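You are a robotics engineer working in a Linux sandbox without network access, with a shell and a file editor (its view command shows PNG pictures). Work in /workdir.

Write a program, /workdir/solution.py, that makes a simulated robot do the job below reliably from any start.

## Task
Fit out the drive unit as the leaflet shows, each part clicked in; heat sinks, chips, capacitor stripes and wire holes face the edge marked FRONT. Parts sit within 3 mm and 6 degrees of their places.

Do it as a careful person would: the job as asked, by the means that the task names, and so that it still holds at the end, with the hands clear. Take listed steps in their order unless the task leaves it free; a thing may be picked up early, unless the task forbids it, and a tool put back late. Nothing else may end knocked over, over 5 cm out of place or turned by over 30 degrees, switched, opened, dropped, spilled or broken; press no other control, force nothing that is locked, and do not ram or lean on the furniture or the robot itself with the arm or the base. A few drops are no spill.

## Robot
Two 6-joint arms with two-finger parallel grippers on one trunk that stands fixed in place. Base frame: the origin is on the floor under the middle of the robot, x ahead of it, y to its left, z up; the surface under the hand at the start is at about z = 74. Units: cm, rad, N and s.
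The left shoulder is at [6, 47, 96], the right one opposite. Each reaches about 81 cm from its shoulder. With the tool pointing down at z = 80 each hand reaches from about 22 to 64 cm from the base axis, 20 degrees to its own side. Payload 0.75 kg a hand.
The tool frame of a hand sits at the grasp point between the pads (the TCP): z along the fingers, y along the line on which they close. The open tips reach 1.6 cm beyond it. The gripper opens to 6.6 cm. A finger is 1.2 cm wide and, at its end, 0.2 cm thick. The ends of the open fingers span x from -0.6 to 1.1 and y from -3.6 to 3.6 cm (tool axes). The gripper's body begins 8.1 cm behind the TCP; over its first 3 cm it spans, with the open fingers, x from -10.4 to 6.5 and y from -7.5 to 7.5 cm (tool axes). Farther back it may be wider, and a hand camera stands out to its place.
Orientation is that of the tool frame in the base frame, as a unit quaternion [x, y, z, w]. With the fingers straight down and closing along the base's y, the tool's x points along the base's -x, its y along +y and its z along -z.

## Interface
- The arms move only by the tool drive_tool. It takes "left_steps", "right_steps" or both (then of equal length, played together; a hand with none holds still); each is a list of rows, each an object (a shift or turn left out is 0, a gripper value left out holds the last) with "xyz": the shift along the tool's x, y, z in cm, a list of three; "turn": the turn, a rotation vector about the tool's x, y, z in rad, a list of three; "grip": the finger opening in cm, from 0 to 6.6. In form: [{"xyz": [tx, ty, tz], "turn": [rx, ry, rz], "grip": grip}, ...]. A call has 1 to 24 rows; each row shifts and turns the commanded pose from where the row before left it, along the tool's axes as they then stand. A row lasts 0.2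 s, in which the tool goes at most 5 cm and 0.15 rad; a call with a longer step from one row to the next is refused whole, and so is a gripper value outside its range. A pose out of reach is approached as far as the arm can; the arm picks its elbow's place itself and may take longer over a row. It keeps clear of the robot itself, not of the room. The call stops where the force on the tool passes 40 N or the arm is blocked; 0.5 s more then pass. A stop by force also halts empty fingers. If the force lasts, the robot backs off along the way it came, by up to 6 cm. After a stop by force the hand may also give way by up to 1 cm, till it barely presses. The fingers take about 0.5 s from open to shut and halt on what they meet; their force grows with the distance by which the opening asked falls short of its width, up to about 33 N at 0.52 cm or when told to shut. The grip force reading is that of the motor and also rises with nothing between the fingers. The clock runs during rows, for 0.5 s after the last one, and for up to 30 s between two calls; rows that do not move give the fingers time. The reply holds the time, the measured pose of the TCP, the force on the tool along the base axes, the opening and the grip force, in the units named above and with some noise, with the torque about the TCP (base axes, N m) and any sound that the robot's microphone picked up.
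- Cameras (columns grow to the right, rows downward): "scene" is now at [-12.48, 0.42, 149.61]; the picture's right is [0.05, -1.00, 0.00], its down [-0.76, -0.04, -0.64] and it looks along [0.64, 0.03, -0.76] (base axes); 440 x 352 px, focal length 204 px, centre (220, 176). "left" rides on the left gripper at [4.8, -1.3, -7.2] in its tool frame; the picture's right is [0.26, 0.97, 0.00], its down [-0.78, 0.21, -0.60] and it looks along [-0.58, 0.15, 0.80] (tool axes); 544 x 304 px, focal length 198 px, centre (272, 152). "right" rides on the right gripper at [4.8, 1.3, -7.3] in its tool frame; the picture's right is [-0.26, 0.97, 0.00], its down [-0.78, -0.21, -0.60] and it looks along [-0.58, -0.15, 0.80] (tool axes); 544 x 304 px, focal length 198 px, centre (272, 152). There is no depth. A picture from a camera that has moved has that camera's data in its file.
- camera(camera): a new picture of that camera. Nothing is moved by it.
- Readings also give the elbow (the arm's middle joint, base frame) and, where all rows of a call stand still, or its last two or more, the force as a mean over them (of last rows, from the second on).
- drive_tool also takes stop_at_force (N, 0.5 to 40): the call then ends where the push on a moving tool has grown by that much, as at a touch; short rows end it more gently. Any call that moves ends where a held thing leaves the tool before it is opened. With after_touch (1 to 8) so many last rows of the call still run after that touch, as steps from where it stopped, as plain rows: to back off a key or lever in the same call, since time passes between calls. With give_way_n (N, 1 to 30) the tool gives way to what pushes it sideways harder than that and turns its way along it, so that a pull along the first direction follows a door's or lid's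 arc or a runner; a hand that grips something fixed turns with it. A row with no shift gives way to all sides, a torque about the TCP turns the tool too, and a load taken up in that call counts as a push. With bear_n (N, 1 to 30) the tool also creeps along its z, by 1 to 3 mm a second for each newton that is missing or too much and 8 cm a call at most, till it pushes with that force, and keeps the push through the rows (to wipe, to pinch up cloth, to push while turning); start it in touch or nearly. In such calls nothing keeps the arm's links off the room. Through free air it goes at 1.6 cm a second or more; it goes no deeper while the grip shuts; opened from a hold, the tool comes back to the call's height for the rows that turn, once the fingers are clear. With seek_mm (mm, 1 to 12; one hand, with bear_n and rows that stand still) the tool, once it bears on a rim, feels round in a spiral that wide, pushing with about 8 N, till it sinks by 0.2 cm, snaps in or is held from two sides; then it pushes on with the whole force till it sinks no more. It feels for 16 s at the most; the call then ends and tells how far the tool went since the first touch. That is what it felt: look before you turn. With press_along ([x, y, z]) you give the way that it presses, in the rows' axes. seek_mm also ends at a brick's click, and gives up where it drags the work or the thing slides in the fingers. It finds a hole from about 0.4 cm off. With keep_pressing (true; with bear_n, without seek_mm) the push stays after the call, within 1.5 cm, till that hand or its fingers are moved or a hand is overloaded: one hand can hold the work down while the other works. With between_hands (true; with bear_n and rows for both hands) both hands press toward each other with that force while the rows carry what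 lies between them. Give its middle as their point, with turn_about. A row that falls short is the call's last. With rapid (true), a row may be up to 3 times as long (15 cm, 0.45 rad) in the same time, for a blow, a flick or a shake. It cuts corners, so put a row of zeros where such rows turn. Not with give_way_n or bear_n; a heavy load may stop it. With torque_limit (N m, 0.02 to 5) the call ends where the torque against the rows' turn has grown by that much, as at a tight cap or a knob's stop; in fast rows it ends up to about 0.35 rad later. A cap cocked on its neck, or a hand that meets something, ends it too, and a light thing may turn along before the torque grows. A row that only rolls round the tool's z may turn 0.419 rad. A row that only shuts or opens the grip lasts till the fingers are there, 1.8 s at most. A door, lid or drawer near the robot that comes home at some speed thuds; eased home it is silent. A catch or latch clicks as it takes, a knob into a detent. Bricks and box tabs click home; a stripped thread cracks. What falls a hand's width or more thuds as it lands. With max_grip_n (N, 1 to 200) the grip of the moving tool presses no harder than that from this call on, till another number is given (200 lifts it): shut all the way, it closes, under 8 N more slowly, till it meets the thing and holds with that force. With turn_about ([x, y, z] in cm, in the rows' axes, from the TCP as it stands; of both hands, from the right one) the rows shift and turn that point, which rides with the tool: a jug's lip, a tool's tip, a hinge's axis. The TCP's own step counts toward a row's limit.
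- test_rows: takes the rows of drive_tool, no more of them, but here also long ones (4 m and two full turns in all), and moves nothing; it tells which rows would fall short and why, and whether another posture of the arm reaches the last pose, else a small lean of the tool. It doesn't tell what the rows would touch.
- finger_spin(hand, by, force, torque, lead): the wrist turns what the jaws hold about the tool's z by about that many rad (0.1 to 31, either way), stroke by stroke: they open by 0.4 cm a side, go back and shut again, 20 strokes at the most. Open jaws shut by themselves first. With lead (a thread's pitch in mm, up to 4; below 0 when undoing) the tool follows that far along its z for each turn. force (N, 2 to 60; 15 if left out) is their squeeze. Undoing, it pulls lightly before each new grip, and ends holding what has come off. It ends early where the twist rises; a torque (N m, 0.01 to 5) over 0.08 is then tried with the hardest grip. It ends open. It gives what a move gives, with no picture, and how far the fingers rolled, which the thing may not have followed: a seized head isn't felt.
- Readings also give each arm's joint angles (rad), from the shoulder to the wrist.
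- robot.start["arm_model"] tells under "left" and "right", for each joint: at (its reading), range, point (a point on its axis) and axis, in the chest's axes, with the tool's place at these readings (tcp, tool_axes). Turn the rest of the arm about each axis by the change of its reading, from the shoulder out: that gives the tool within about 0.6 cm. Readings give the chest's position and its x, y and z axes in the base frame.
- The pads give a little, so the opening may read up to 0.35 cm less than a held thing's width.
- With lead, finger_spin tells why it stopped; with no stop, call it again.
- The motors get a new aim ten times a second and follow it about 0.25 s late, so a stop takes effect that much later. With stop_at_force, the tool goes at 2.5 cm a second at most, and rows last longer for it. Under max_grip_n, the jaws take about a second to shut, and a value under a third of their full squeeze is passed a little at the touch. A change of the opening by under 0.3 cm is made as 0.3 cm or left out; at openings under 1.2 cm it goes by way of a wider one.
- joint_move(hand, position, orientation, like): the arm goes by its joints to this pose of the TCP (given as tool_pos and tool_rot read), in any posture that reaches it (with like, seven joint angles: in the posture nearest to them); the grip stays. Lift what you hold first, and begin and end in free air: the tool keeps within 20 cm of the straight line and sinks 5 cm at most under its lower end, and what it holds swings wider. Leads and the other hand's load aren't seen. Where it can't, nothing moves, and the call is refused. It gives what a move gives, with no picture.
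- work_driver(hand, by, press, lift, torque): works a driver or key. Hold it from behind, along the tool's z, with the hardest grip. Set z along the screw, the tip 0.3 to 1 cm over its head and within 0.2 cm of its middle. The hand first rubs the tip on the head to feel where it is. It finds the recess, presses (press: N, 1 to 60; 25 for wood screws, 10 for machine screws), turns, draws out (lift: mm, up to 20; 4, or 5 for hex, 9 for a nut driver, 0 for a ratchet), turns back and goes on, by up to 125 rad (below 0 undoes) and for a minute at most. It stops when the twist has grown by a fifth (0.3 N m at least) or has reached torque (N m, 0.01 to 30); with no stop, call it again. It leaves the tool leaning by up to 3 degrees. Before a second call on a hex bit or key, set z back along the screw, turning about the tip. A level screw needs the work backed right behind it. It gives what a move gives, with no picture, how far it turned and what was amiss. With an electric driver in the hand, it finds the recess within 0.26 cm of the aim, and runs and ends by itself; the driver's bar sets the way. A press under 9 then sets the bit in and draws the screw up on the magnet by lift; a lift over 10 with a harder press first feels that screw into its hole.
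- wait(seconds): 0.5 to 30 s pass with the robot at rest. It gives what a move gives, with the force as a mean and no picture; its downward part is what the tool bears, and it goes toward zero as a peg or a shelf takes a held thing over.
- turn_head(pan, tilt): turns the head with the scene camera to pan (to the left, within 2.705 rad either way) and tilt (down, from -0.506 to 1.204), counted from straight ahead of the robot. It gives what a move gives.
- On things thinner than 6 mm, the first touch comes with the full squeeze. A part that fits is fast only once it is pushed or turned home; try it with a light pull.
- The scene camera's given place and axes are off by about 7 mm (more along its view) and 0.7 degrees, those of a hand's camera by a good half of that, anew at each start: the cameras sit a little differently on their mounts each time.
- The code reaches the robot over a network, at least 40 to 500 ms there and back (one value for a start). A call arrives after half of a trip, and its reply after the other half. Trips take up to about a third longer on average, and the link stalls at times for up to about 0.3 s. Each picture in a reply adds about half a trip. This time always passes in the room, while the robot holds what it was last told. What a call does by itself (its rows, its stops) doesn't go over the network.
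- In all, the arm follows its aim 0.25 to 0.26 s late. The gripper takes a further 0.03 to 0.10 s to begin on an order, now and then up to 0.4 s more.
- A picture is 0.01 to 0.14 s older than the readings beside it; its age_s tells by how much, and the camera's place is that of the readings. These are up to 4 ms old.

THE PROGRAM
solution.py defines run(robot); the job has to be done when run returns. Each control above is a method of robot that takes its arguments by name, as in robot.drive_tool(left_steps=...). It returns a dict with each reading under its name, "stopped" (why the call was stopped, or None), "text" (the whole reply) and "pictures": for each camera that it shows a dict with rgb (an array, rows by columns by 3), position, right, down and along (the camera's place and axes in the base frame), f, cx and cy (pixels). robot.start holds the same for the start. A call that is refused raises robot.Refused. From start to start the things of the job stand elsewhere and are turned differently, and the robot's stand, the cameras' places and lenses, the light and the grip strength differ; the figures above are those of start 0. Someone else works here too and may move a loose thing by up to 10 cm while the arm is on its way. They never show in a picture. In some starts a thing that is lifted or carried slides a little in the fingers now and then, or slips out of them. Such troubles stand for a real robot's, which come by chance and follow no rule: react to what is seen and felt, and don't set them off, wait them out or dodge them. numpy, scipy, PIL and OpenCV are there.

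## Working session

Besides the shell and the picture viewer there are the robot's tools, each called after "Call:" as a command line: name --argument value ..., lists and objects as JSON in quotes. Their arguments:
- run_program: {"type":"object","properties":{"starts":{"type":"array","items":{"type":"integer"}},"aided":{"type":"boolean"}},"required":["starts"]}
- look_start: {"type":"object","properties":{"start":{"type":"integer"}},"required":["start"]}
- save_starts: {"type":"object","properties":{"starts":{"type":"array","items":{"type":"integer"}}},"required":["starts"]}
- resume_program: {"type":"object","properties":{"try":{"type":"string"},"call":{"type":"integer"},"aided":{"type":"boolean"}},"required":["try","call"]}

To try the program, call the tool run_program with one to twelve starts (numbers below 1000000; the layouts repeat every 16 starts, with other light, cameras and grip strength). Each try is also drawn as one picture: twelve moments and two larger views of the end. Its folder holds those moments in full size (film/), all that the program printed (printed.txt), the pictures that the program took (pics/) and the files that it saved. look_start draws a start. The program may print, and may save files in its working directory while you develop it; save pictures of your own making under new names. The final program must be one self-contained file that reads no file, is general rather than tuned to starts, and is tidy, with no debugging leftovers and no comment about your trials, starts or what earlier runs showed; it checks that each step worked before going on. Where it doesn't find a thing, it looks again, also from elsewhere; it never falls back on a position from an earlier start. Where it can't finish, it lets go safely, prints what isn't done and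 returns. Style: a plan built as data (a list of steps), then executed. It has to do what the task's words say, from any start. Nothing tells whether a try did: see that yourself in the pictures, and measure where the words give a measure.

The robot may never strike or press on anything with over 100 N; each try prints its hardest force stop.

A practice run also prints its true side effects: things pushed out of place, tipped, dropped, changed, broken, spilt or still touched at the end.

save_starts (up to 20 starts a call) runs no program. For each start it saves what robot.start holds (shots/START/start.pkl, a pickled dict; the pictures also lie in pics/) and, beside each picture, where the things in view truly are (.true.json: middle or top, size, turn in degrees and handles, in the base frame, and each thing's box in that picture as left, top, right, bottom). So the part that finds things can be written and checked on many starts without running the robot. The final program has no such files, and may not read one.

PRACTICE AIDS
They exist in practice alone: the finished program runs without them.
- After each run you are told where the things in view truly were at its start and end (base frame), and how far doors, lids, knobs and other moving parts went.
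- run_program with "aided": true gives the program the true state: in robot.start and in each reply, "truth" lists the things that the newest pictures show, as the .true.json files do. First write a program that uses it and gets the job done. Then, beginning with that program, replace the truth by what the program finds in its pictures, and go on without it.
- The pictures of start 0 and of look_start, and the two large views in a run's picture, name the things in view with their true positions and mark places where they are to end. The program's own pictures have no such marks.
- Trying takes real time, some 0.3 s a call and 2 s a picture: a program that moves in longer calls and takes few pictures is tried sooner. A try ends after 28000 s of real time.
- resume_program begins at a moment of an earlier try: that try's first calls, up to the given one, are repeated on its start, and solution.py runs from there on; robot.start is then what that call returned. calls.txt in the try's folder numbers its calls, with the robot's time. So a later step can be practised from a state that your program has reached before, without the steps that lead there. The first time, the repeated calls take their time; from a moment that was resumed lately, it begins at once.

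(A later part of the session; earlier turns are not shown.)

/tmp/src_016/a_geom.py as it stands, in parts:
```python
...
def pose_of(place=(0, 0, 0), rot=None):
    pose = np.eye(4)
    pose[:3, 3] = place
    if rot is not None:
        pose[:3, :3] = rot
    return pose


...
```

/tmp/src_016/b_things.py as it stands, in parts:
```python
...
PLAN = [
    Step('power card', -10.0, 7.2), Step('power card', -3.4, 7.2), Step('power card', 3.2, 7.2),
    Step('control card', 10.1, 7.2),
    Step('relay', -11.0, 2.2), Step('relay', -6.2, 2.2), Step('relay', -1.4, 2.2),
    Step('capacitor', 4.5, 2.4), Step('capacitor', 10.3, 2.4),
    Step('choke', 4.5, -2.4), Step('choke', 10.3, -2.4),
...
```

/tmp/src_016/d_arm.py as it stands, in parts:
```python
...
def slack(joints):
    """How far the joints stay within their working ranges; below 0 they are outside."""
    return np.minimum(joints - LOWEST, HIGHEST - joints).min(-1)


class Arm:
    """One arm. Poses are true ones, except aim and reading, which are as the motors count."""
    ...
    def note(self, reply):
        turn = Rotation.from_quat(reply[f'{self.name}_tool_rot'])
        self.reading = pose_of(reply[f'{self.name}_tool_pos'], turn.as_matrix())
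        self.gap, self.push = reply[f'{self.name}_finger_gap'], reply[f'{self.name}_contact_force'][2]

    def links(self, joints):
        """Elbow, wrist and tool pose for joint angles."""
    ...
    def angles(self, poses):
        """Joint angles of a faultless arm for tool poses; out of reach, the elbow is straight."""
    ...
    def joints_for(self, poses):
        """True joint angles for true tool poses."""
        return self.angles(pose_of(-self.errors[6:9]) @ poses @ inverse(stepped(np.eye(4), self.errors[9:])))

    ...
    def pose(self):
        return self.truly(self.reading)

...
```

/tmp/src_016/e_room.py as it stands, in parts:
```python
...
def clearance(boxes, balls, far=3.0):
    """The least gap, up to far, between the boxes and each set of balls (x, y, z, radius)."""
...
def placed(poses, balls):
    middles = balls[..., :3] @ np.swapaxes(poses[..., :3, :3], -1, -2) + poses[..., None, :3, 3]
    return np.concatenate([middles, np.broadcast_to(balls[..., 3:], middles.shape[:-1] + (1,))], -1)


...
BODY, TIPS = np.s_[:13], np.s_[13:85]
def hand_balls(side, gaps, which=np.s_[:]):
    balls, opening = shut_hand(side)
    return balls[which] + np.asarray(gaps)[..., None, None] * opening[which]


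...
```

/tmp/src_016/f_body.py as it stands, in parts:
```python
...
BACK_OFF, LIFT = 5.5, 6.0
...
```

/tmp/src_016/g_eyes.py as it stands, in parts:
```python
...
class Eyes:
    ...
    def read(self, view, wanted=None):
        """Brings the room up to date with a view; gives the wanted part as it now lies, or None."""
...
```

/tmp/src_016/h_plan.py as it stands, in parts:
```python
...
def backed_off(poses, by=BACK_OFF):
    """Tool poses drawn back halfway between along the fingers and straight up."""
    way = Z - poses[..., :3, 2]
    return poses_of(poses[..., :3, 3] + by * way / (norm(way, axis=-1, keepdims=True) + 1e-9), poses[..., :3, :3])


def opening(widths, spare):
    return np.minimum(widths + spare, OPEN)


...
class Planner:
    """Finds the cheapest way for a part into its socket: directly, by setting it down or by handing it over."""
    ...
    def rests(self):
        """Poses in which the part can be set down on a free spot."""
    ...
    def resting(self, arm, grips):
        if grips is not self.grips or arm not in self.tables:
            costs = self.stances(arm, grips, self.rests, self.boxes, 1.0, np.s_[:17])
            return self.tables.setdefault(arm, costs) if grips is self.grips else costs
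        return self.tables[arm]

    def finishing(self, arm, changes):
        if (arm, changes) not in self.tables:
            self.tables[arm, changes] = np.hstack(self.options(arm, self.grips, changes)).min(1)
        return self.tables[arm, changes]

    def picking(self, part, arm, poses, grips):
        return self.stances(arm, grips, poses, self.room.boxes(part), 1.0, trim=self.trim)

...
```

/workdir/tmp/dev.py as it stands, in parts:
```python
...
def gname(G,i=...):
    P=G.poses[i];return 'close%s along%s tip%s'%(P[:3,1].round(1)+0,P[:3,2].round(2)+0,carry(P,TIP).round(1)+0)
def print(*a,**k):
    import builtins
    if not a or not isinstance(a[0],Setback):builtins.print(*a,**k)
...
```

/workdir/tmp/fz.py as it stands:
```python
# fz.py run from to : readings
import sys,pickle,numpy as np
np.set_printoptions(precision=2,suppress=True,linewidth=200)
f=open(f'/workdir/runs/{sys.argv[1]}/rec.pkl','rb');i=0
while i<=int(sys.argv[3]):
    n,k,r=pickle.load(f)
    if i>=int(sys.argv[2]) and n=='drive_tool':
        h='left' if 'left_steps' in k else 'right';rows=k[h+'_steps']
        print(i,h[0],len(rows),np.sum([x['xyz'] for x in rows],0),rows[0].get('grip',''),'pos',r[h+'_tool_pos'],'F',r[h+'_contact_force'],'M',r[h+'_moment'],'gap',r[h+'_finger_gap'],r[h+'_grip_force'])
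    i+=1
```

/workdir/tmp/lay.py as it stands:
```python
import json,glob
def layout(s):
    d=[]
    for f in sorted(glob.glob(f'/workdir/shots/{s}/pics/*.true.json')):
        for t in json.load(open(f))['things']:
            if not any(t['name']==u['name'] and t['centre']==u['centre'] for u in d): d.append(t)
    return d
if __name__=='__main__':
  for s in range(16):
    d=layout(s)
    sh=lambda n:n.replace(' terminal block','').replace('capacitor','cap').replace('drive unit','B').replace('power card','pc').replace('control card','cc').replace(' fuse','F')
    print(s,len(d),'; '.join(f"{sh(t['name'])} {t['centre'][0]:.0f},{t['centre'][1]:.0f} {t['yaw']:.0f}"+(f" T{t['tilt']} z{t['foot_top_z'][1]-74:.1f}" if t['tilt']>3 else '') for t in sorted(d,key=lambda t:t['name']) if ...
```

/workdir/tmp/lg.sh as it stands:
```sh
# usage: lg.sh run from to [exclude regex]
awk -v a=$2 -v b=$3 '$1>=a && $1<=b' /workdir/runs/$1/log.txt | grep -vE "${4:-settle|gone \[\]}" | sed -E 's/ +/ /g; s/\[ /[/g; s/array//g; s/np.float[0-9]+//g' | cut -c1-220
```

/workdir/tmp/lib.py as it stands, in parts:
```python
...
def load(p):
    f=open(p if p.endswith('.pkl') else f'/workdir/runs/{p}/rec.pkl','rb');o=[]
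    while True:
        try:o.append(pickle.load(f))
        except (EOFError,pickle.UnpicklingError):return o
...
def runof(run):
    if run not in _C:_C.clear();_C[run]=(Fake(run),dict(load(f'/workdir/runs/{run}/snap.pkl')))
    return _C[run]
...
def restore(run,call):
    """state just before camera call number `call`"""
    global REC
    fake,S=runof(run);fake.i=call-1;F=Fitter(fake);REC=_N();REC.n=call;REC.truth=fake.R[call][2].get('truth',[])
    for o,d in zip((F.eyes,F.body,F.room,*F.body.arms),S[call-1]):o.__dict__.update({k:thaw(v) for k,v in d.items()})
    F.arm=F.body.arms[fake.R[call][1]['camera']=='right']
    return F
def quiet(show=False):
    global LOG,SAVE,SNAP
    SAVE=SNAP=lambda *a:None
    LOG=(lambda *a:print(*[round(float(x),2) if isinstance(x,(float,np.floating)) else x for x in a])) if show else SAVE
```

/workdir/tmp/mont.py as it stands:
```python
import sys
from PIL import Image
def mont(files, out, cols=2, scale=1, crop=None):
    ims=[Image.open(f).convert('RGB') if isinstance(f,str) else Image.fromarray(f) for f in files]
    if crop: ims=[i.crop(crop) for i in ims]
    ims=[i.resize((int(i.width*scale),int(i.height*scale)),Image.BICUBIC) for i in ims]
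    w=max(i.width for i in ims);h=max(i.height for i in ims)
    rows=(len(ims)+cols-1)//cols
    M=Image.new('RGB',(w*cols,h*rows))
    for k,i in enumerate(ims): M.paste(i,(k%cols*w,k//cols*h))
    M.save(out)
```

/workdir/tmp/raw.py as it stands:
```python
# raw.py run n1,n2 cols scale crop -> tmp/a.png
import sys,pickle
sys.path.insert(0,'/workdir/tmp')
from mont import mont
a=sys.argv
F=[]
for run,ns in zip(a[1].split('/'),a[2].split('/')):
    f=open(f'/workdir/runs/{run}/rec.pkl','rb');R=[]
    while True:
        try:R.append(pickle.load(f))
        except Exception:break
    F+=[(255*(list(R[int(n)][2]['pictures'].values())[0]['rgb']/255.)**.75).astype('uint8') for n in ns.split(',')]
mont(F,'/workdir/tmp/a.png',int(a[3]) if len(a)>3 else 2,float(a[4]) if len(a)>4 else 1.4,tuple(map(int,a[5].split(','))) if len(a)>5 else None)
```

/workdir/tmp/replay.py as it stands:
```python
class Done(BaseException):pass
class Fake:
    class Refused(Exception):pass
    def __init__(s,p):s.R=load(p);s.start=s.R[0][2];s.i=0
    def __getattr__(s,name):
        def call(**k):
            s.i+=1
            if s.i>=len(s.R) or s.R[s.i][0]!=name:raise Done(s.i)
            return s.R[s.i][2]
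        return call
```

View /workdir/tmp/a.png

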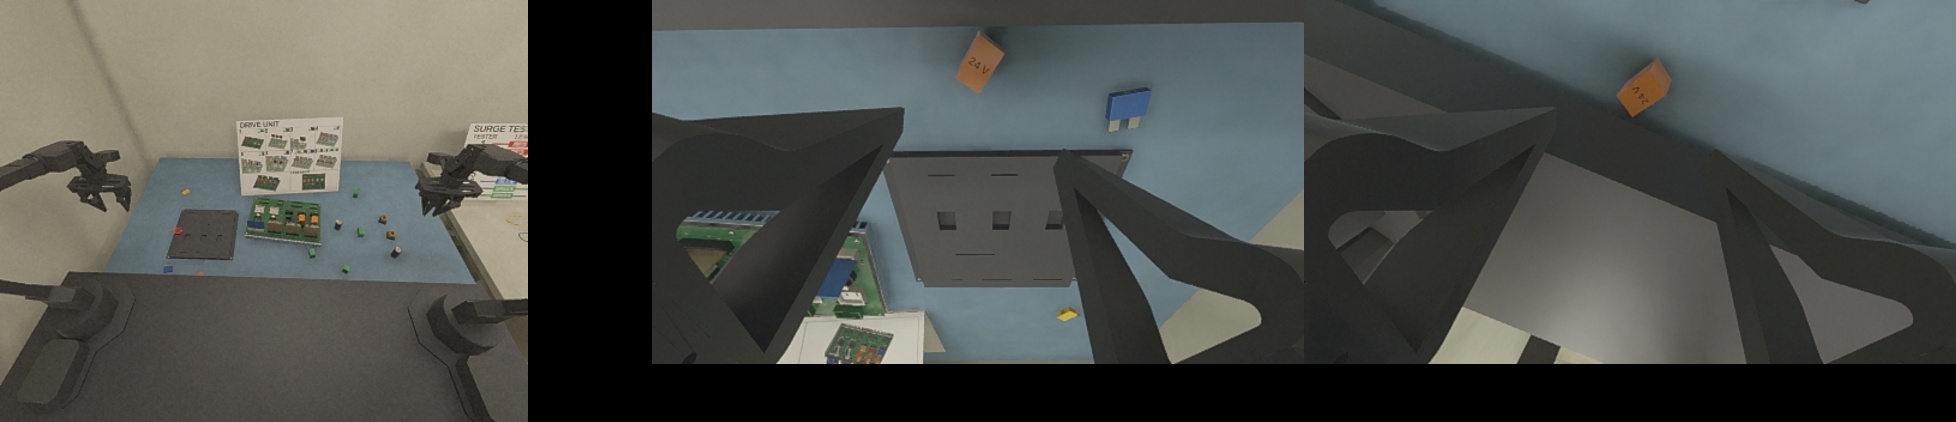

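```bash
cd /workdir && sh tmp/lg.sh 016_start5 356 441 'settle|gone|tray' | cut -c1-170; sh tmp/lg.sh 016_start14 535 588 'settle|gone|tray' | cut -c1-170; python3 tmp/raw.py 016_start5/016_start14 400,437/582 3 1.1
```

```text
356 546 STEP Step(part='relay', x=-1.4, y=2.2) cpu 41.69
356 546 plan 1 7.07 pick 5.66 skew 9.0 right close[-1. 0. 0.] along[0. -0.38 -0.92] tip[0. -0.2 2. ]
361 560 board 0.71 12.46 [0.09 0.01 0.12 0.09 0.1 -0.58]
361 560 wanted ('relay', 0.84, 3.5, ([-0.04, 0.28, -0.05, -0.32, 0.23, -0.34]), 1)
361 560 cost 2.09 1.38 sunk 0.06
370 572 shut 1.69 1.8 [0.11 -0.34 0.85 -1.57 -0.5 0.11]
373 576 hold firm 0.82 961 loose 0.82 960 [0. 0. -0. 0.07 -0. -0.01]
373 576 move 0 3.06 1
375 578 hold firm 0.84 1581 loose 0.85 1585 [0. 0.02 -0. 0.38 -0.03 0.02]
375 578 board 0.54 16.47 [0.1 -0.13 -0.1 -0.23 -0.89 0.02]
377 581 hold firm 0.77 1341 loose 0.74 1242 [-0.03 -0.35 -0. -6.69 0.24 -0.42]
377 581 board 0.54 13.25 [0.11 -0.06 -0.13 -0.34 -0.69 0.18]
378 583 over [-0.09 0. 1.91 -0.6 0.54 0.4 ]
379 584 press [-0. 0.04 1.66] load 0.0 -1.6 0.22
380 585 press [0.05 0.15 1.67] load 0.6 0.6 0.22
381 586 press [0.06 0.18 1.65] load 0.0 -0.6 0.04
382 587 press [0.01 0.06 1.51] load 0.0 -0.1 0.04
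383 588 press [-0.02 -0.02 1.45] load 0.0 -0.6 0.22
384 589 press [-0.11 -0.26 1. ] load 0.0 -0.9 0.22
385 590 press [-0.15 -0.21 0.98] load 0.0 -0.1 0.04
386 591 press [-0.02 0.07 0.96] load 0.0 -0.6 0.04
387 592 press [0.01 0.09 0.82] load 0.0 -0.7 0.22
388 594 press [0.13 0.01 0.71] load 1.54 4.1 0.3
389 595 press [0.13 0.01 0.67] load 3.59 4.8 0.3
390 596 press [0.14 -0.02 0.63] load 5.78 6.5 0.3
391 597 press [0.14 -0.03 0.59] load 8.6 8.6 0.45
392 598 press [0.16 -0.03 0.49] load 11.38 12.0 0.45
393 599 press [0.17 -0.04 0.39] load 10.2 10.2 0.45
394 600 press [0.15 -0.06 0.19] load 12.29 15.0 0.45
395 601 press [0.17 -0.07 0.18] load 15.89 23.6 0.45
396 602 press [0.18 -0.08 0.19] load 19.57 25.1 0.45
397 603 press [0.18 -0.08 0.2 ] load 23.32 23.4 0.45
398 604 press [0.17 -0.09 0.19] load 26.8 26.8 0.45
400 606 SEEN relay False [-0.03 -0.11 0.19 -0.75 0.77 0.84] lean 20.77 [('true', ([0. , -0.2, 0.2]), 0.0, 1)]
403 611 SETBACK the relay did not click in
408 620 hold firm 0.93 2077 loose 0.92 2011 [0.01 0.14 0. 2.44 -0.03 0.03]
408 620 INSPECTED [0.05 0.23 -0.1 3.5 -0.41 -0.34]
408 620 move 0 3.48 1
411 629 hold firm 0.84 1421 loose 0.84 1439 [-0.01 -0.13 0.02 -2.29 0.15 -0.04]
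411 629 board 0.47 23.5 [0.26 -0.18 -0.14 0.07 -0.81 -0.05]
413 632 hold firm 0.86 1410 loose 0.85 1366 [0.01 -0.28 0.07 -4.77 -0.55 -0.18]
413 632 board 0.53 7.11 [0.12 -0.08 -0.06 -0.14 -0.57 0.07]
416 636 over [0.04 -0.05 2.11 0.1 0.08 -0.13]
417 636 press [-0.1 -0.16 1.92] load 0.0 -1.3 0.22
418 638 press [-0.1 -0.03 1.77] load 0.0 -0.6 0.22
419 639 press [-0.02 0.01 1.75] load 0.3 0.3 0.22
420 640 press [0.03 0. 1.52] load 0.23 0.7 0.22
421 641 press [0.01 -0.11 1.15] load 0.0 -0.4 0.22
422 642 press [0.04 -0.09 1.07] load 0.8 0.8 0.22
423 643 press [0.06 -0.1 0.92] load 1.44 3.5 0.22
424 644 press [0.06 -0.1 0.91] load 3.8 4.0 0.3
425 645 press [0.05 -0.1 0.67] load 3.9 3.9 0.3
426 646 press [0.05 -0.09 0.58] load 5.61 5.9 0.3
427 647 press [0.05 -0.1 0.53] load 8.87 9.0 0.45
428 648 press [0.07 -0.11 0.45] load 11.89 12.5 0.45
429 649 press [0.07 -0.12 0.41] load 13.2 13.2 0.45
430 650 press [0.06 -0.13 0.17] load 14.93 15.5 0.45
431 652 press [0.08 -0.12 0.17] load 18.0 18.0 0.45
432 653 press [0.09 -0.13 0.17] load 21.67 22.1 0.45
433 654 press [0.09 -0.14 0.17] load 19.8 19.8 0.45
434 655 press [0.1 -0.14 0.17] load 23.45 26.1 0.45
435 656 press [0.11 -0.14 0.17] load 27.12 30.5 0.45
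437 657 SEEN relay False [-0.1 -0.02 0.16 0.19 1.05 0.53] lean 21.19 [('true', ([0.1, -0.2, 0.2]), 0.0, 1)]
536 721 hold firm 0.54 -167 loose 0.52 -196 [-0.36 0.4 -0.03 -0.27 0.27 -5.87]
536 721 move 1 6.47 2
538 727 hold firm 0.52 -197 loose 0.55 -69 [0.09 -0.07 -0.03 0.42 -0.34 3.16]
540 730 press [-0.01 0.12 0.47] load 0.0 0.0 0.22
541 731 press [0.01 -0.1 0.2 ] load 0.0 1.7 0.22
542 732 press [0.03 -0.15 0.19] load 2.05 3.4 0.22
543 733 press [0.02 -0.15 0.18] load 4.12 5.4 0.22
546 737 plan 0 3.68 pick 1.21 skew 0.0 right close[-1. 0. 0.] along[0. -0.71 -0.71] tip[0. 0. 2.3]
549 747 board 0.58 6.27 [-0.08 -0.09 -0.03 -0.41 -0.16 0.12]
549 747 wanted ('red fuse', 0.83, 3.8, ([0.18, -0.01, -0.8 , 0.35, -1.91, 0.11]), 1)
549 747 cost 1.21 1.23 sunk 0.03
553 753 shut 2.79 2.84 [-0. -0.11 0.07 -0.19 -0.18 0.04]
556 757 hold firm 0.85 1644 loose 0.85 1658 [0.01 -0.02 -0.06 0.18 0.07 0.02]
556 757 move 0 1.67 1
559 764 hold firm 0.85 1666 loose 0.85 1770 [-0.07 0.06 0.29 -0.99 0.12 0.08]
559 764 board 0.79 11.79 [-0.03 -0.01 0.1 -0.51 0.18 -0.11]
561 766 hold firm 0.85 1724 loose 0.76 1525 [-0.07 0.22 0.29 1.78 0.24 -0.04]
561 766 board 0.73 7.84 [-0.06 -0.07 0.05 -0.54 0.21 0.09]
562 768 over [-0.07 -0.07 2.1 -0.05 0. 0.03]
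563 769 press [-0.01 0.12 1.94] load 0.44 0.8 0.22
564 770 press [-0.02 0.16 1.72] load 0.0 -0.2 0.22
565 771 press [0.01 -0.02 1.41] load 0.0 0.3 0.22
566 772 press [0.03 -0.04 1.28] load 0.5 0.5 0.22
567 773 press [-0.07 -0.03 1. ] load 0.0 -0.3 0.22
568 774 press [-0.03 0.01 0.88] load 0.71 2.2 0.22
569 775 press [-0.03 0.04 0.81] load 1.79 2.7 0.22
570 776 press [-0.02 0.04 0.77] load 2.9 2.9 0.3
571 777 press [0. 0.02 0.71] load 4.62 5.4 0.3
572 778 press [0. 0.04 0.67] load 6.49 7.1 0.3
573 779 press [-0.04 0.05 0.46] load 7.2 7.2 0.45
574 780 press [-0.01 0.06 0.4 ] load 10.04 10.7 0.45
575 781 press [-0.01 0.07 0.37] load 13.06 14.7 0.45
576 782 press [0.01 0.06 0.35] load 15.6 15.6 0.45
577 783 press [0.01 0.06 0.33] load 17.1 17.1 0.45
578 784 press [0.01 0.06 0.31] load 18.9 18.9 0.45
579 785 press [-0.01 0.07 0.25] load 21.72 22.8 0.45
580 786 press [-0.01 0.07 0.23] load 24.1 24.1 0.45
582 787 SEEN red fuse False [0.04 -0.02 0.15 0.27 -0.2 1.12] lean 44.18 [('true', ([0.03, -0.27, 0.35]), 2.0, 1)]
587 794 STEP Step(part='yellow fuse', x=-1.4, y=-2.5) cpu 55.17
587 794 plan 1 5.17 pick 2.01 skew 0.0 left close[-1. 0. 0.] along[0. -0.79 -0.61] tip[0. 0. 2.3]
```

View /workdir/tmp/a.png

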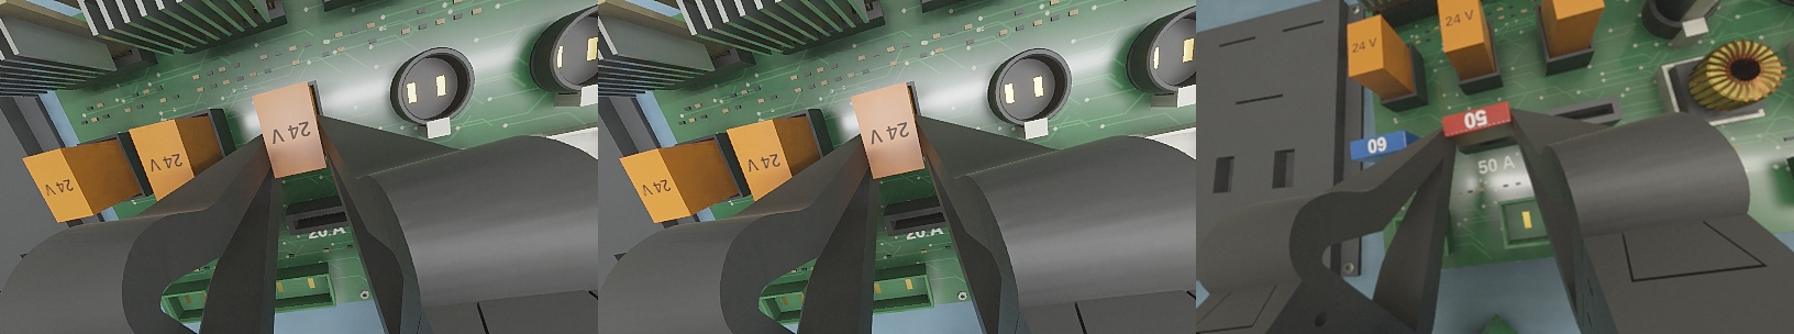

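```bash
cd /workdir && sh tmp/lg.sh 016_start5 362 370 'gone|tray' | cut -c1-170; python3 tmp/fz.py 016_start5 362 370; echo; sh tmp/lg.sh 016_start12 270 375 'settle|gone|tray|board' | awk '!/press/ || NR%3==0' | cut -c1-150
```

```text
362 563 settle [0.19 0.15 -0.38] [-0.28 0.09 0.13]
363 564 settle [0.16 0.16 -0.11] [-0.32 -0.26 0.18]
364 565 settle [0.56 0.33 -2.33] [-0.43 -0.29 0.16]
365 567 settle [-0.41 -0.31 -0.37] [-0.47 -1.26 -0.02]
366 568 settle [0.07 0.19 0.32] [0.39 0.6 -0.1 ]
367 569 settle [-0.17 -0.16 -0.25] [-0. -0.08 0.01]
368 570 settle [-0.09 -0.05 -0.18] [0.12 0.31 0.15]
370 572 shut 1.69 1.8 [0.11 -0.34 0.85 -1.57 -0.5 0.11]
362 r 6 [-1.55 -0.12  3.27] 3.8712388980384693 pos [59.48, -8.54, 80.08] F [1.1, 2.4, 3.7] M [-0.12, 0.22, -0.02] gap 3.84 0.0
363 r 1 [0.27 0.07 0.03]  pos [59.5, -8.54, 79.8] F [4.0, 4.3, 1.2] M [-0.2, 0.14, -0.03] gap 3.84 0.0
364 r 1 [ 0.19 -0.16 -0.01]  pos [59.54, -8.57, 79.77] F [-10.7, -8.8, 1.8] M [-0.1, 0.1, -0.02] gap 3.84 0.0
365 r 6 [-0.03 -0.27  2.06]  pos [60.5, -7.91, 77.81] F [-13.4, -11.0, 2.4] M [0.19, -0.14, 0.03] gap 3.84 0.0
366 r 3 [-1.05  0.25  0.43]  pos [60.07, -8.4, 77.15] F [-7.3, -6.6, 2.8] M [0.17, -0.14, 0.04] gap 3.84 0.0
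367 r 1 [ 1.31 -0.28 -1.52]  pos [60.3, -8.07, 77.71] F [-9.0, -7.3, 0.4] M [0.1, -0.16, 0.06] gap 3.84 0.1
368 r 1 [-1.08  0.18  0.98]  pos [60.23, -8.18, 77.64] F [-5.8, -4.8, 2.3] M [0.02, -0.03, 0.0] gap 3.84 0.0
369 r 1 [-0.48  0.02  0.51]  pos [59.98, -8.41, 76.77] F [4.7, 3.5, 1.6] M [-0.1, 0.17, -0.04] gap 3.84 0.1
370 r 1 [0. 0. 0.] 0.0 pos [59.93, -8.41, 76.63] F [5.2, 3.0, 2.8] M [-0.1, 0.16, -0.02] gap 1.69 32.8

270 414 STEP Step(part='relay', x=-1.4, y=2.2) cpu 26.31
270 414 plan 1 7.83 pick 5.2 skew 0.0 right close[0. 1. 0.] along[0.61 0. -0.79] tip[0.3 0. 2.1]
274 426 wanted ('relay', 0.89, 4.4, ([0.25, -0.2 , -0.24, -0.71, 0.03, 0.39]), 1)
274 426 blob [55.56 4.2 75.5 ] None
274 426 cost 5.2 6.05 sunk 0.24
274 426 plan 1 8.68 pick 6.05 skew 0.0 right close[0. 1. 0.] along[0.61 0. -0.79] tip[0.3 0. 2.1]
276 429 wanted ('relay', 0.88, 4.3, ([0.05, 0.01, -0.24, -0.01, -0.23, -0.07]), 1)
276 429 blob [55.46 4.11 75.5 ] None
276 429 cost 6.05 inf sunk 0.24
276 429 plan 2 16.14 pick 14.11 skew -36.0 right close[-1. 0. 0.] along[0. 0.71 -0.71] tip[0. 0.4 2.1]
278 436 wanted ('relay', 0.87, 4.0, ([-0.03, 0.14, -0.1 , 0.49, 0.17, -0.04]), 1)
278 436 cost 5.82 6.16 sunk 0.1
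283 444 touch 8.7 0.39
286 448 shut 1.7 1.8 [-0.05 -0.07 -0.36 -0.09 -0.32 0.15]
290 453 hold firm 0.84 2087 loose 0.84 2084 [0. 0. -0. 0.01 -0. -0.01]
290 453 move 0 1.95 0
292 459 hold firm 0.69 1617 loose 0.69 1618 [0. -0.01 0. -0.06 -0.04 -0.05]
294 462 hold firm 0.77 1320 loose 0.78 1302 [-0. -0.02 0.02 0.46 -0.02 -0.01]
295 464 over [0. -0.03 2.04 0.05 -0.1 -0.04]
297 466 press [-0.03 -0.03 1.42] load 0.0 0.2 0.22
300 470 press [0.03 0. 1.12] load 1.37 8.9 0.22
303 473 press [-0.02 -0.06 0.86] load 4.96 5.7 0.3
306 477 press [0.02 -0.08 0.55] load 10.22 15.4 0.45
309 480 press [0.03 -0.09 0.56] load 21.11 22.6 0.45
313 484 SEEN relay False [0.07 -0.03 0.51 -0.66 -0.41 1.34] lean 45.34 [('true', ([0. , -0.1, 0.6]), 2.0, 1)]
315 488 SETBACK the relay did not click in
319 494 hold firm 0.88 2053 loose 0.88 2053 [0. 0. -0. 0. 0. -0.01]
319 494 INSPECTED [-0.04 0.07 -0.02 -0.41 0.9 0.9 ]
319 494 move 0 1.98 0
321 501 hold firm 0.71 1769 loose 0.71 1798 [-0. -0.02 0.02 0.3 -0.1 0.05]
323 504 hold firm 0.74 1395 loose 0.73 1424 [0. -0. 0. 0.09 0.05 -0.03]
324 506 over [0.1 -0.02 2.01 -0.34 -0.3 -0.15]
326 508 press [-0.06 -0.13 1.42] load 0.0 0.7 0.22
329 512 press [-0.02 -0.05 1.15] load 0.0 1.3 0.22
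332 515 press [-0.02 -0.02 0.97] load 3.85 4.6 0.22
335 519 press [-0.01 -0.05 0.59] load 6.8 9.0 0.3
338 522 press [-0.01 -0.09 0.56] load 17.34 19.6 0.45
341 525 press [-0. -0.11 0.56] load 27.2 27.2 0.45
343 527 SEEN relay False [0.04 -0.05 0.51 -0.75 -0.03 1.21] lean 45.22 [('true', ([0. , -0.1, 0.6]), 2.0, 1)]
345 531 SETBACK the relay did not click in
349 537 hold firm 0.88 2071 loose 0.88 2068 [0. 0. -0. -0.02 0.03 -0.01]
349 537 INSPECTED [-0.03 0.1 -0.04 -0.44 0.69 0.88]
349 537 move 0 1.98 0
351 544 hold firm 0.73 1709 loose 0.74 1720 [-0. -0.01 0. -0.02 0.06 0.07]
353 547 hold firm 0.78 1365 loose 0.78 1362 [0. -0.01 0.01 0.2 0. -0.05]
354 549 over [0.04 -0.04 2.05 0.39 -0.27 -0.13]
355 551 press [0.2 0.08 1.93] load 0.2 0.2 0.22
358 554 press [0.05 0. 1.27] load 0.2 0.2 0.22
361 558 press [0.05 -0.07 0.71] load 1.77 2.5 0.3
364 561 press [0.12 -0.05 0.6 ] load 5.93 7.3 0.3
367 564 press [0.16 -0.07 0.47] load 15.06 16.7 0.45
370 568 press [0.19 -0.11 0.43] load 20.5 20.5 0.45
371 569 << ['heard: snap']
373 570 SEEN relay True [0.05 -0.13 -0.02 -0.39 -0.84 1.49] lean 45.91 [('true', ([0. , -0.2, 0. ]), 2.0, 1)]
375 574 STEP Step(part='capacitor', x=4.5, y=2.4) cpu 39.34
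375 574 plan 0 0.16 pick 0.08 skew 0.0 right close[-0.9 0.5 0. ] along[0. 0. -1.] tip[0. 0. 2.1]
```

```bash
cd /workdir && sh tmp/lg.sh 016_start9 55 153 'settle|gone|tray|board' | awk '!/press/ || NR%3==0' | cut -c1-150 | uniq | head -70;  echo; sh tmp/lg.sh 016_start6 158 182 'gone|tray|board' | cut -c1-150; python3 tmp/fz.py 016_start6 163 170
```

```text
57 111 hold firm 0.73 6473 loose 0.73 6463 [0.03 -0. -0.01 -0.01 -0.3 0.04]
57 111 move 0 1.64 0
59 115 hold firm 0.9 6448 loose 0.9 6478 [-0.05 0.01 0.02 0.03 0.53 -0.05]
63 121 hold firm 0.91 5958 loose 0.91 5997 [0.04 -0.01 -0.03 -0.03 -0.37 0.04]
64 123 over [-0.05 0.11 2.07 0.12 0.05 0.13]
65 124 press [0. -0.02 2.01] load 0.3 0.3 0.22
68 128 press [-0.1 0.1 1.23] load 0.0 -0.4 0.04
71 132 press [0.04 -0. 0.87] load 0.0 -0.2 0.22
74 136 press [0.01 -0. 0.67] load 2.2 2.2 0.22
77 140 press [0.06 0.01 0.41] load 5.5 8.8 0.3
80 143 << ['heard: snap']
82 145 SEEN power card True [-0.15 -0.07 -0.05 -0.65 0.21 0.85] lean 38.59 [('true', ([0.01, -0.62, 0.1 ]), 1.0, 2)]
84 149 STEP Step(part='power card', x=-3.4, y=7.2) cpu 14.55
84 149 plan 1 6.22 pick 0.63 skew 0.0 left close[1. 0. 0.] along[0. 0.71 -0.71] tip[0. 0. 4.]
87 160 wanted ('power card', 0.9, 2.4, ([0.06, -0.09, 0.04, -0.56, 0.53, 0.13]), 1)
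87 160 cost 0.63 0.62 sunk -0.04
92 169 shut 5.3 5.34 [-0.03 -0.1 -0.03 -0.03 -0.13 0.45]
95 173 hold firm 0.87 6800 loose 0.86 6703 [-0. -0.03 -0.01 -0.34 0.04 0. ]
95 173 move 0 2.57 0
97 177 hold firm 0.87 6815 loose 0.88 6830 [0.01 -0.01 -0.01 -0.18 -0.05 -0.02]
99 180 hold firm 0.88 6995 loose 0.92 7278 [0.04 0.15 0.03 1.78 -0.46 -0.16]
100 182 over [0.08 -0.02 1.65 -0.02 0.01 -0.03]
103 186 press [0.03 0.08 0.98] load 0.01 0.5 0.22
106 190 press [0.04 0.05 0.83] load 3.2 3.3 0.22
109 194 press [0.09 -0.02 0.81] load 9.18 11.3 0.45
112 197 press [0.09 -0.06 0.73] load 15.6 15.6 0.45
115 201 press [0.06 -0.08 0.7 ] load 22.87 24.0 0.45
118 204 SEEN power card False [0.08 0.16 0.74 0.98 0.62 -1.31] lean 47.74 [('true', ([0.12, -0.54, 0.9 ]), -2.0, 4)]
121 209 SETBACK the power card did not click in
125 218 hold firm 0.96 8565 loose 0.96 8562 [-0. -0. -0. -0.01 0.01 0. ]
125 218 INSPECTED [0.06 0.1 0.07 1.05 -0.62 -0.52]
125 218 move 0 2.59 0
128 229 hold firm 0.92 7479 loose 0.92 7470 [-0. -0.02 -0. -0.19 0.04 0.01]
130 232 hold firm 0.91 7771 loose 0.93 7894 [0.01 0.02 0. 0.25 -0.12 -0.06]
132 235 over [0.02 -0.04 1.47 -0.99 0.32 -0.8 ]
135 239 press [0.07 -0.07 0.97] load 0.0 -0.5 0.22
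138 243 press [0.04 0.04 0.52] load 1.39 4.6 0.22
141 246 press [0.04 0.03 0.51] load 7.3 7.3 0.45
144 250 press [0.05 0.03 0.49] load 13.3 13.3 0.45
147 254 press [-0.02 0.04 0.05] load 10.8 10.8 0.45
148 255 << ['heard: snap']
150 256 SEEN power card True [-0.06 -0.02 -0.16 -0.74 0.99 -1.29] lean 45.75 [('true', ([0.11, -0.64, 0. ]), -1.0, 0)]
152 261 STEP Step(part='power card', x=3.2, y=7.2) cpu 20.51
152 261 SETBACK no grip leads from the power card to its socket

159 304 wanted ('power card', 0.82, 2.3, ([-0.26, 0.06, 0.04, -0.7 , 0.19, 0.21]), 1)
159 304 cost 0.7 0.67 sunk -0.04
160 307 settle [0.16 0.17 -0.26] [-0.11 -0.03 -0.37]
161 308 settle [0.04 0.11 -0.22] [-0. -0.03 -0.32]
161 308 settle [0.95 0.11 -2.33] [-0. -0.03 -0.32]
162 310 settle [-0.07 -0.1 0.06] [-0.05 -0.13 -0.05]
163 311 settle [-0.02 0.08 0.05] [0.1 -0.13 -0.11]
164 313 shut 5.29 5.34 [-0.18 -0.09 0.04 -0.23 0.18 -0.02]
169 322 SETBACK the power card does not come up
169 322 look at [60.46 24.38 75.5 ] 0
171 325 look at [57.52 17.59 76.8 ] 0
173 328 blob [57.32 17.45 76.8 ] ('power card', ([57.38, 16.92, 75.96]), 'up', ([0.03, 1. , 0.01]), 0.77, 4.3, 4)
173 328 plan 1 6.58 pick 0.36 skew 0.0 left close[-1. 0. 0.] along[0. -1. 0.] tip[0. -0.5 4. ]
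175 335 wanted ('power card', 0.83, 4.7, ([0.07, 0.12, 0. , 0.2 , -0.28, -1.13]), 3)
175 335 blob [53.24 22.39 76.8 ] ('control card', ([52.79, 21.58, 77.18]), 'up', ([0. , -0.03, 1. ]), 0.91, 2.8, 1)
175 335 make sure power card [1.0, 0.84, 0.82]
177 340 wanted ('power card', 0.84, 4.5, ([-0.08, 0.12, 0.13, 0. , 0.34, -0.52]), 3)
177 340 make sure power card [1.0, 0.88, 0.87]
180 348 wanted ('power card', 0.66, 4.2, ([0.09, 0. , -0.15, -1.06, 0.16, -0.25]), 1)
180 348 plan 1 6.93 pick 0.83 skew 0.0 left close[-1. 0. 0.] along[0. -1. 0.] tip[0. -0.5 4. ]
182 356 wanted ('power card', 0.84, 4.7, ([-0.01, 0.18, -0. , 1.11, -0.17, -0.03]), 3)
182 356 cost 0.83 0.44 sunk -0.14
163 l 1 [-0.14  0.21 -0.15]  pos [56.95, 17.9, 79.55] F [-5.5, 5.0, 3.7] M [0.04, 0.03, -0.09] gap 6.59 0.0
164 l 1 [0. 0. 0.] 0.0 pos [57.0, 17.81, 79.56] F [-4.3, 3.7, 3.2] M [-0.15, 0.2, -0.17] gap 5.29 32.2
165 l 4 [ 2.03 -0.05 -1.79]  pos [56.65, 17.87, 79.6] F [14.4, -10.5, -11.9] M [-0.16, -0.05, -0.14] gap 5.29 32.2
166 l 4 [ 1.18  0.   -0.6 ]  pos [56.59, 17.91, 79.73] F [11.5, -11.0, -15.3] M [-0.31, 0.22, -0.09] gap 5.29 31.6
167 l 3 [-2.77 -0.1   1.54]  pos [56.88, 17.86, 80.93] F [-0.4, 0.1, 2.0] M [0.16, -0.07, 0.21] gap 5.29 32.2
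168 l 1 [0. 0. 0.] 6.19 pos [56.73, 17.94, 80.72] F [-2.5, 2.2, 2.2] M [0.15, -0.07, 0.13] gap 6.19 0.1
169 l 6 [ 2.   -0.18 -4.61]  pos [54.66, 18.11, 83.18] F [7.2, -6.1, -5.3] M [-0.15, 0.04, -0.18] gap 6.19 0.1
170 l 12 [ 4.14 -6.19  4.74] 6.6 pos [59.89, 24.61, 85.79] F [-17.1, 6.6, -1.1] M [-0.02, -0.22, -0.01] gap 6.59 0.0
```

```bash
cd /workdir && sh tmp/lg.sh 016_start15 605 700 'settle|gone|tray|board|press' | cut -c1-190 | head -50; cat > tmp/c8.py <<'E'
exec(open('/workdir/tmp/lib.py').read())
quiet()
R=load('016_start15');a=Arm('left',R[0][2])
for n in (675,683,688):
    a.note(R[n][2]);e,w,p=a.links(a.angles(a.reading));print(n,e,w,p[:3,3],p[:3,0],a.angles(a.reading))
S=runof('016_start9')[1];n=min(k for k in S if k>152)+1
F=restore('016_start9',n);pl=Planner(F.body,PLAN[2]);print(pl.seats[0][:3,3])
a=F.body.arms[1];g=pl.grips;poses=pl.seats[0]@g.poses;ok=np.flatnonzero((slack(a.joints_for(poses))>0)&(poses[:,2,2]<-.2))
for i in ok:
    way=np.array([poses[i],backed_off(poses[i],2),backed_off(poses[i]),pose_of(LIFT*Z)@poses[i]]);J=a.joints_for(way)
    H=placed(way,hand_balls(a.side,opening(g.widths[i],.7)))
    print(gname(g,i),slack(J).min().round(2),np.ptp(J,axis=0).max().round(2),clearance(pl.boxes,H[:,BODY]),clearance(pl.boxes,H[:,13:]),pl.finishing(a,0)[i])
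print([pl.finishing(x,c).min() for x in F.body.arms for c in range(3)])
E
python3 tmp/c8.py
```

```text
605 828 SEEN red fuse True [-0.03 -0. -0.08 0. 0.25 -0.27] lean 1.71 [('true', ([0. , -0.2 , 0.05]), 0.0, 1)]
607 832 STEP Step(part='yellow fuse', x=-1.4, y=-2.5) cpu 58.54
607 832 plan 1 4.58 pick 0.07 skew 0.0 left close[-1. 0. 0.] along[0. -0.99 0.13] tip[0. 0. 2.2]
610 842 wanted ('yellow fuse', 0.94, 4.0, ([-0.2 , -0.01, -0.08, -0.83, 0.54, -0.24]), 1)
610 842 cost 0.07 0.18 sunk -0.01
619 853 shut 2.81 2.84 [-0. 0.33 -0.13 -0.06 -0.27 0.19]
622 856 hold firm 0.86 1796 loose 0.86 1802 [-0. -0. -0. 0.22 0.03 -0.06]
622 856 move 1 3.72 100
622 856 meeting 0.86 [34.54 17.77 84.99]
624 861 hold firm 0.69 1138 loose 0.76 1552 [-0.03 -0.22 -0.03 -4.11 0.09 -0.26]
624 861 SETBACK the yellow fuse may have slid
628 868 hold firm 0.79 819 loose 0.79 824 [-0.01 -0.04 -0.02 0.07 0.01 -0.06]
628 868 INSPECTED [-0.03 -0.31 -0.2 -1.86 0.78 -0.05]
628 868 move 1 4.29 98
628 868 meeting 0.77 [29.91 17.47 81.98]
630 874 hold firm 0.71 1133 loose 0.76 1278 [-0.01 -0.08 0.03 -3.8 0.26 -0.17]
632 878 offered 0.79 [-0.08 -0.2 0.1 1.59 -0.13 0.41]
635 881 offered 0.72 [-0.05 0.01 -0.03 0.12 0. -0.08]
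638 885 shut 0.8 0.84 [-0.21 0.06 0.14 -0.09 0.56 0.29]
642 892 hold firm 0.84 639 loose 0.86 633 [0.03 -0.01 -0.1 0.25 0.28 0.04]
642 892 move 0 0.09 0
644 897 hold firm 0.65 350 loose 0.67 350 [-0.02 -0. -0.04 0.13 0.73 -0.06]
646 899 hold firm 0.54 299 loose 0.56 303 [0.03 -0. -0.04 0.06 -0.22 0.02]
647 901 over [0.01 -0.06 1.9 -0.23 -0.02 0.04]
661 915 << ['heard: snap']
663 916 SEEN yellow fuse True [0.01 -0.02 -0. -0.05 -0.21 0.16] lean 1.58 [('true', ([-0. , -0.2 , 0.05]), 0.0, 1)]
665 919 STEP Step(part='3-way terminal block', x=-10.8, y=-7.2) cpu 66.54
665 919 plan 0 1.07 pick 0.24 skew 0.0 left close[1. 0. 0.] along[0. -0.26 -0.97] tip[0. -0.1 1.3]
668 928 wanted ('3-way terminal block', 0.75, 3.8, ([-0.12, 0.07, -0.15, -0.22, -0.07, 1.03]), 2)
668 928 blob [21.18 -2.88 75.5 ] None
668 928 make sure 3-way terminal block [1.0, 0.83]
671 938 wanted ('3-way terminal block', 0.89, 3.2, ([0.13, 0.04, -0.2 , 0.89, 0.2 , -0.39]), 1)
671 938 plan 0 1.06 pick 0.23 skew 0.0 left close[1. 0. 0.] along[0. -0.26 -0.97] tip[0. -0.1 1.3]
674 947 wanted ('3-way terminal block', 0.75, 3.8, ([-0.1 , -0.01, -0.09, -0.7 , -0.17, 0.27]), 1)
674 947 blob [21.23 -2.92 75.5 ] None
674 947 cost 0.23 0.24 sunk 0.1
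675 950 << ["left hand out of reach, approached as far as the arm can: row 6 (row 6: the arm would meet the robot's body; short by 0.3 cm and 0.0 rad)"]
676 951 << ["stopped in row 2 (left hand): the force on the tool changed by as much as was asked; the commanded pose now lies on the row's line, as far along as the tool got"]
676 951 SETBACK the left arm fell short
677 953 plan 0 1.13 pick 0.24 skew 0.0 left close[1. 0. 0.] along[0. -0.26 -0.97] tip[0. -0.1 1.3]
679 954 wanted ('3-way terminal block', 0.76, 3.8, ([-0.01, 0.01, -0.08, -0.12, -0.26, 0.45]), 1)
679 954 blob [21.21 -3. 75.5 ] None
679 954 cost 0.24 0.24 sunk 0.09
683 960 << ["left hand out of reach, approached as far as the arm can: row 4 (row 4: the arm would meet the robot's body; short by 0.6 cm and 0.0 rad)"]
684 961 << ["stopped in row 2 (left hand): the force on the tool changed by as much as was asked; the commanded pose now lies on the row's line, as far along as the tool got"]
684 961 SETBACK the left arm fell short
685 964 plan 0 1.43 pick 0.24 skew 0.0 left close[1. 0. 0.] along[0. -0.26 -0.97] tip[0. -0.1 1.3]
687 965 wanted ('3-way terminal block', 0.75, 3.8, ([0.01, -0.04, -0.1 , -0.32, -0.33, -0.63]), 2)
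687 965 blob [21.19 -2.96 75.5 ] None
687 965 cost 0.24 0.25 sunk 0.11
675 [ 16.13  22.66 111.52] [26.67 -2.65 99.32] [20.85 -5.15 80.35] [ 0.85  0.43 -0.32] [-1.18  1.04  0.95 -0.35  1.17  1.64]
683 [ 16.16  22.42 111.12] [26.43 -2.44 97.83] [20.7  -5.44 78.91] [ 0.84  0.43 -0.32] [-1.18  1.05  0.98 -0.37  1.11  1.66]
688 [ 16.1   22.77 111.72] [26.61 -2.41 99.26] [20.85 -5.35 80.33] [ 0.85  0.42 -0.32] [-1.18  1.03  0.97 -0.36  1.14  1.66]
[60.84 -2.48 76.6 ]
close[1. 0. 0.] along[ 0.    0.71 -0.71] tip[0.  0.4 3.6] 0.01 0.2 [1.94 3.   3.   3.  ] [0.19 0.9  3.   3.  ] 6.238274384029486
close[1. 0. 0.] along[ 0.    0.71 -0.71] tip[0. 0. 4.] 0.03 0.19 [2.33 3.   3.   3.  ] [0.45 1.26 3.   3.  ] 5.665215744108679
close[-1.  0.  0.] along[ 0.    0.71 -0.71] tip[0. 0. 4.] -0.0 0.21 [3. 3. 3. 3.] [0.47 1.26 3.   3.  ] 5.953925290840292
close[1. 0. 0.] along[ 0.    0.79 -0.61] tip[0.  0.4 3.7] 0.05 0.17 [-0.   1.8  3.   3. ] [0.2  0.92 3.   3.  ] 7.381430880221448
close[1. 0. 0.] along[ 0.    0.79 -0.61] tip[0. 0. 4.] 0.07 0.16 [0.33 2.17 3.   3.  ] [0.49 1.3  3.   3.  ] 6.152693340967374
close[-1.  0.  0.] along[ 0.    0.79 -0.61] tip[0.  0.4 3.7] 0.03 0.18 [2.94 3.   3.   3.  ] [0.19 0.92 3.   3.  ] 6.661366747150888
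close[-1.  0.  0.] along[ 0.    0.79 -0.61] tip[0. 0. 4.] 0.06 0.17 [3. 3. 3. 3.] [0.49 1.3  3.   3.  ] 6.122886786831449
close[1. 0. 0.] along[ 0.    0.87 -0.5 ] tip[0.  0.4 3.8] 0.05 0.18 [-1.96 -0.21  3.    3.  ] [0.26 0.96 3.   3.  ] inf
close[1. 0. 0.] along[ 0.    0.87 -0.5 ] tip[0. 0. 4.] 0.07 0.17 [-1.69  0.13  3.    3.  ] [0.52 1.35 3.   3.  ] inf
close[-1.  0.  0.] along[ 0.    0.87 -0.5 ] tip[0.  0.4 3.8] 0.04 0.18 [1.65 3.   3.   3.  ] [0.22 0.96 3.   3.  ] 7.177233312580262
close[-1.  0.  0.] along[ 0.    0.87 -0.5 ] tip[0. 0. 4.] 0.07 0.17 [2. 3. 3. 3.] [0.51 1.35 3.   3.  ] 6.743236309966084
close[1. 0. 0.] along[ 0.    0.92 -0.38] tip[0.  0.5 3.8] 0.02 0.2 [-3.9  -2.23  1.14  2.1 ] [0.36 0.99 3.   3.  ] inf
close[1. 0. 0.] along[ 0.    0.92 -0.38] tip[0. 0. 4.] 0.04 0.19 [-3.69 -1.91  1.56  2.31] [0.57 1.4  3.   3.  ] inf
close[-1.  0.  0.] along[ 0.    0.92 -0.38] tip[0.  0.5 3.8] 0.03 0.2 [0.44 2.11 3.   3.  ] [0.31 0.99 3.   3.  ] 7.699875379554639
close[-1.  0.  0.] along[ 0.    0.92 -0.38] tip[0. 0. 4.] 0.05 0.19 [0.76 2.19 3.   3.  ] [0.55 1.4  3.   3.  ] 7.555739133350295
close[-1.  0.  0.] along[ 0.    0.97 -0.26] tip[0. 0. 4.] 0.01 0.21 [-0.47  0.69  3.    3.  ] [0.61 1.42 3.   3.  ] inf
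[np.float64(inf), np.float64(8.665215744108679), np.float64(8.665215744108679), np.float64(5.665215744108679), np.float64(5.665215744108679), np.float64(5.665215744108679)]
```

```bash
cd /workdir && cat > tmp/c8.py <<'E'
exec(open('/workdir/tmp/lib.py').read())
quiet()
S=runof('016_start9')[1];n=min(k for k in S if k>152)+1
F=restore('016_start9',n);pl=Planner(F.body,PLAN[2]);g=pl.grips
L,R=F.body.arms
f=pl.finishing(L,1);print(np.isfinite(f).sum())
for i in np.argsort(f)[:400:40]:print(gname(g,i),f[i])
part=[p for p in F.room.parts if p.name=='power card'][0]
c=pl.picking(part,L,part.pose[None],g)[0];print('pickable',np.isfinite(c).sum(),np.isfinite(pl.picking(part,R,part.pose[None],g)[0]).sum())
print(len(pl.rests),pl.rests[::24,:3,3])
r=pl.resting(L,g).min(0)
for i in np.flatnonzero(np.isfinite(r))[::6]:print('rest',gname(g,i),r[i].round(1),f[i])
print([(c+pl.finishing(L,k)).min() for k in range(4)])
E
python3 tmp/c8.py
```

```text
240
close[0. 1. 0.] along[-0.5   0.    0.87] tip[-0.2 -0.5  4.3] 8.665215744108679
close[ 0. -1.  0.] along[0.87 0.   0.5 ] tip[ 2.  -0.5  3. ] 9.963419328660489
close[0. 1. 0.] along[0.26 0.   0.97] tip[ 1.7 -0.5  3.3] 10.421971584887029
close[0. 1. 0.] along[-0.38  0.    0.92] tip[-1.8 -0.5  4.4] 11.29973846826029
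close[0. 1. 0.] along[0.79 0.   0.61] tip[ 2.  -0.5  4.2] 11.703307212919714
close[ 0.  0. -1.] along[ 0.13 -0.99  0.  ] tip[0.  0.  2.6] 12.21521574410868
close[0. 1. 0.] along[ 0.5   0.   -0.87] tip[ 1.9 -0.5  2.4] inf
close[0. 1. 0.] along[-0.99  0.   -0.13] tip[-0.5 -0.5  3.8] inf
close[ 0.  0. -1.] along[0.92 0.38 0.  ] tip[0.5 0.2 2.6] inf
close[ 0.  0. -1.] along[0.38 0.92 0.  ] tip[0.2 0.5 2.6] inf
pickable 195 0
96 [[ 29.   -15.4   75.11]
 [ 33.    -3.4   75.11]
 [ 35.    -3.4   75.11]
 [ 39.    -5.4   75.11]]
rest close[1. 0. 0.] along[ 0.    0.99 -0.13] tip[0. 0. 4.] 0.4 inf
rest close[1. 0. 0.] along[ 0.   -0.61  0.79] tip[ 0.  -0.3  4.4] 1.5 inf
rest close[1. 0. 0.] along[ 0.   -0.79  0.61] tip[0. 0. 4.] 0.7 inf
rest close[-1.  0.  0.] along[ 0.   -0.87  0.5 ] tip[0. 0. 4.] 0.3 inf
rest close[1. 0. 0.] along[ 0.   -0.97  0.26] tip[0. 0. 4.] 0.2 inf
rest close[-1.  0.  0.] along[ 0.   -0.99  0.13] tip[0. 0. 4.] 0.2 inf
rest close[1. 0. 0.] along[ 0.   -0.99 -0.13] tip[0. 0. 4.] 0.1 inf
rest close[-1.  0.  0.] along[ 0.   -0.97 -0.26] tip[0. 0. 4.] 0.2 inf
rest close[1. 0. 0.] along[ 0.   -0.87 -0.5 ] tip[0. 0. 4.] 0.3 inf
rest close[-1.  0.  0.] along[ 0.   -0.79 -0.61] tip[0. 0. 4.] 0.7 inf
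rest close[ 0.  0. -1.] along[0.13 0.99 0.  ] tip[0.  0.  2.6] 0.4 inf
rest close[0. 0. 1.] along[-0.79 -0.61  0.  ] tip[0.  0.  2.6] 1.3 12.603720457882407
rest close[ 0.  0. -1.] along[-0.61 -0.79  0.  ] tip[-0.3 -0.4  2.6] 0.4 11.814026249975683
rest close[0. 0. 1.] along[-0.38 -0.92  0.  ] tip[-0.2 -0.5  2.6] 0.3 11.665215744108679
rest close[ 0.  0. -1.] along[-0.26 -0.97  0.  ] tip[-0.1 -0.5  2.6] 0.1 11.665215744108679
rest close[0. 0. 1.] along[ 0. -1.  0.] tip[ 0.  -0.5  2.6] 0.6 11.665215744108679
rest close[ 0.  0. -1.] along[ 0.13 -0.99  0.  ] tip[ 0.1 -0.5  2.6] 0.2 11.665215744108679
rest close[0. 0. 1.] along[ 0.38 -0.92  0.  ] tip[ 0.2 -0.5  2.6] 0.2 11.665215744108679
rest close[ 0.  0. -1.] along[ 0.5  -0.87  0.  ] tip[ 0.3 -0.4  2.6] 0.5 11.665215744108679
rest close[0. 0. 1.] along[ 0.71 -0.71  0.  ] tip[0.  0.  2.6] 4.7 12.364026249975684
[np.float64(inf), np.float64(inf), np.float64(inf), np.float64(16.25638528999556)]
```

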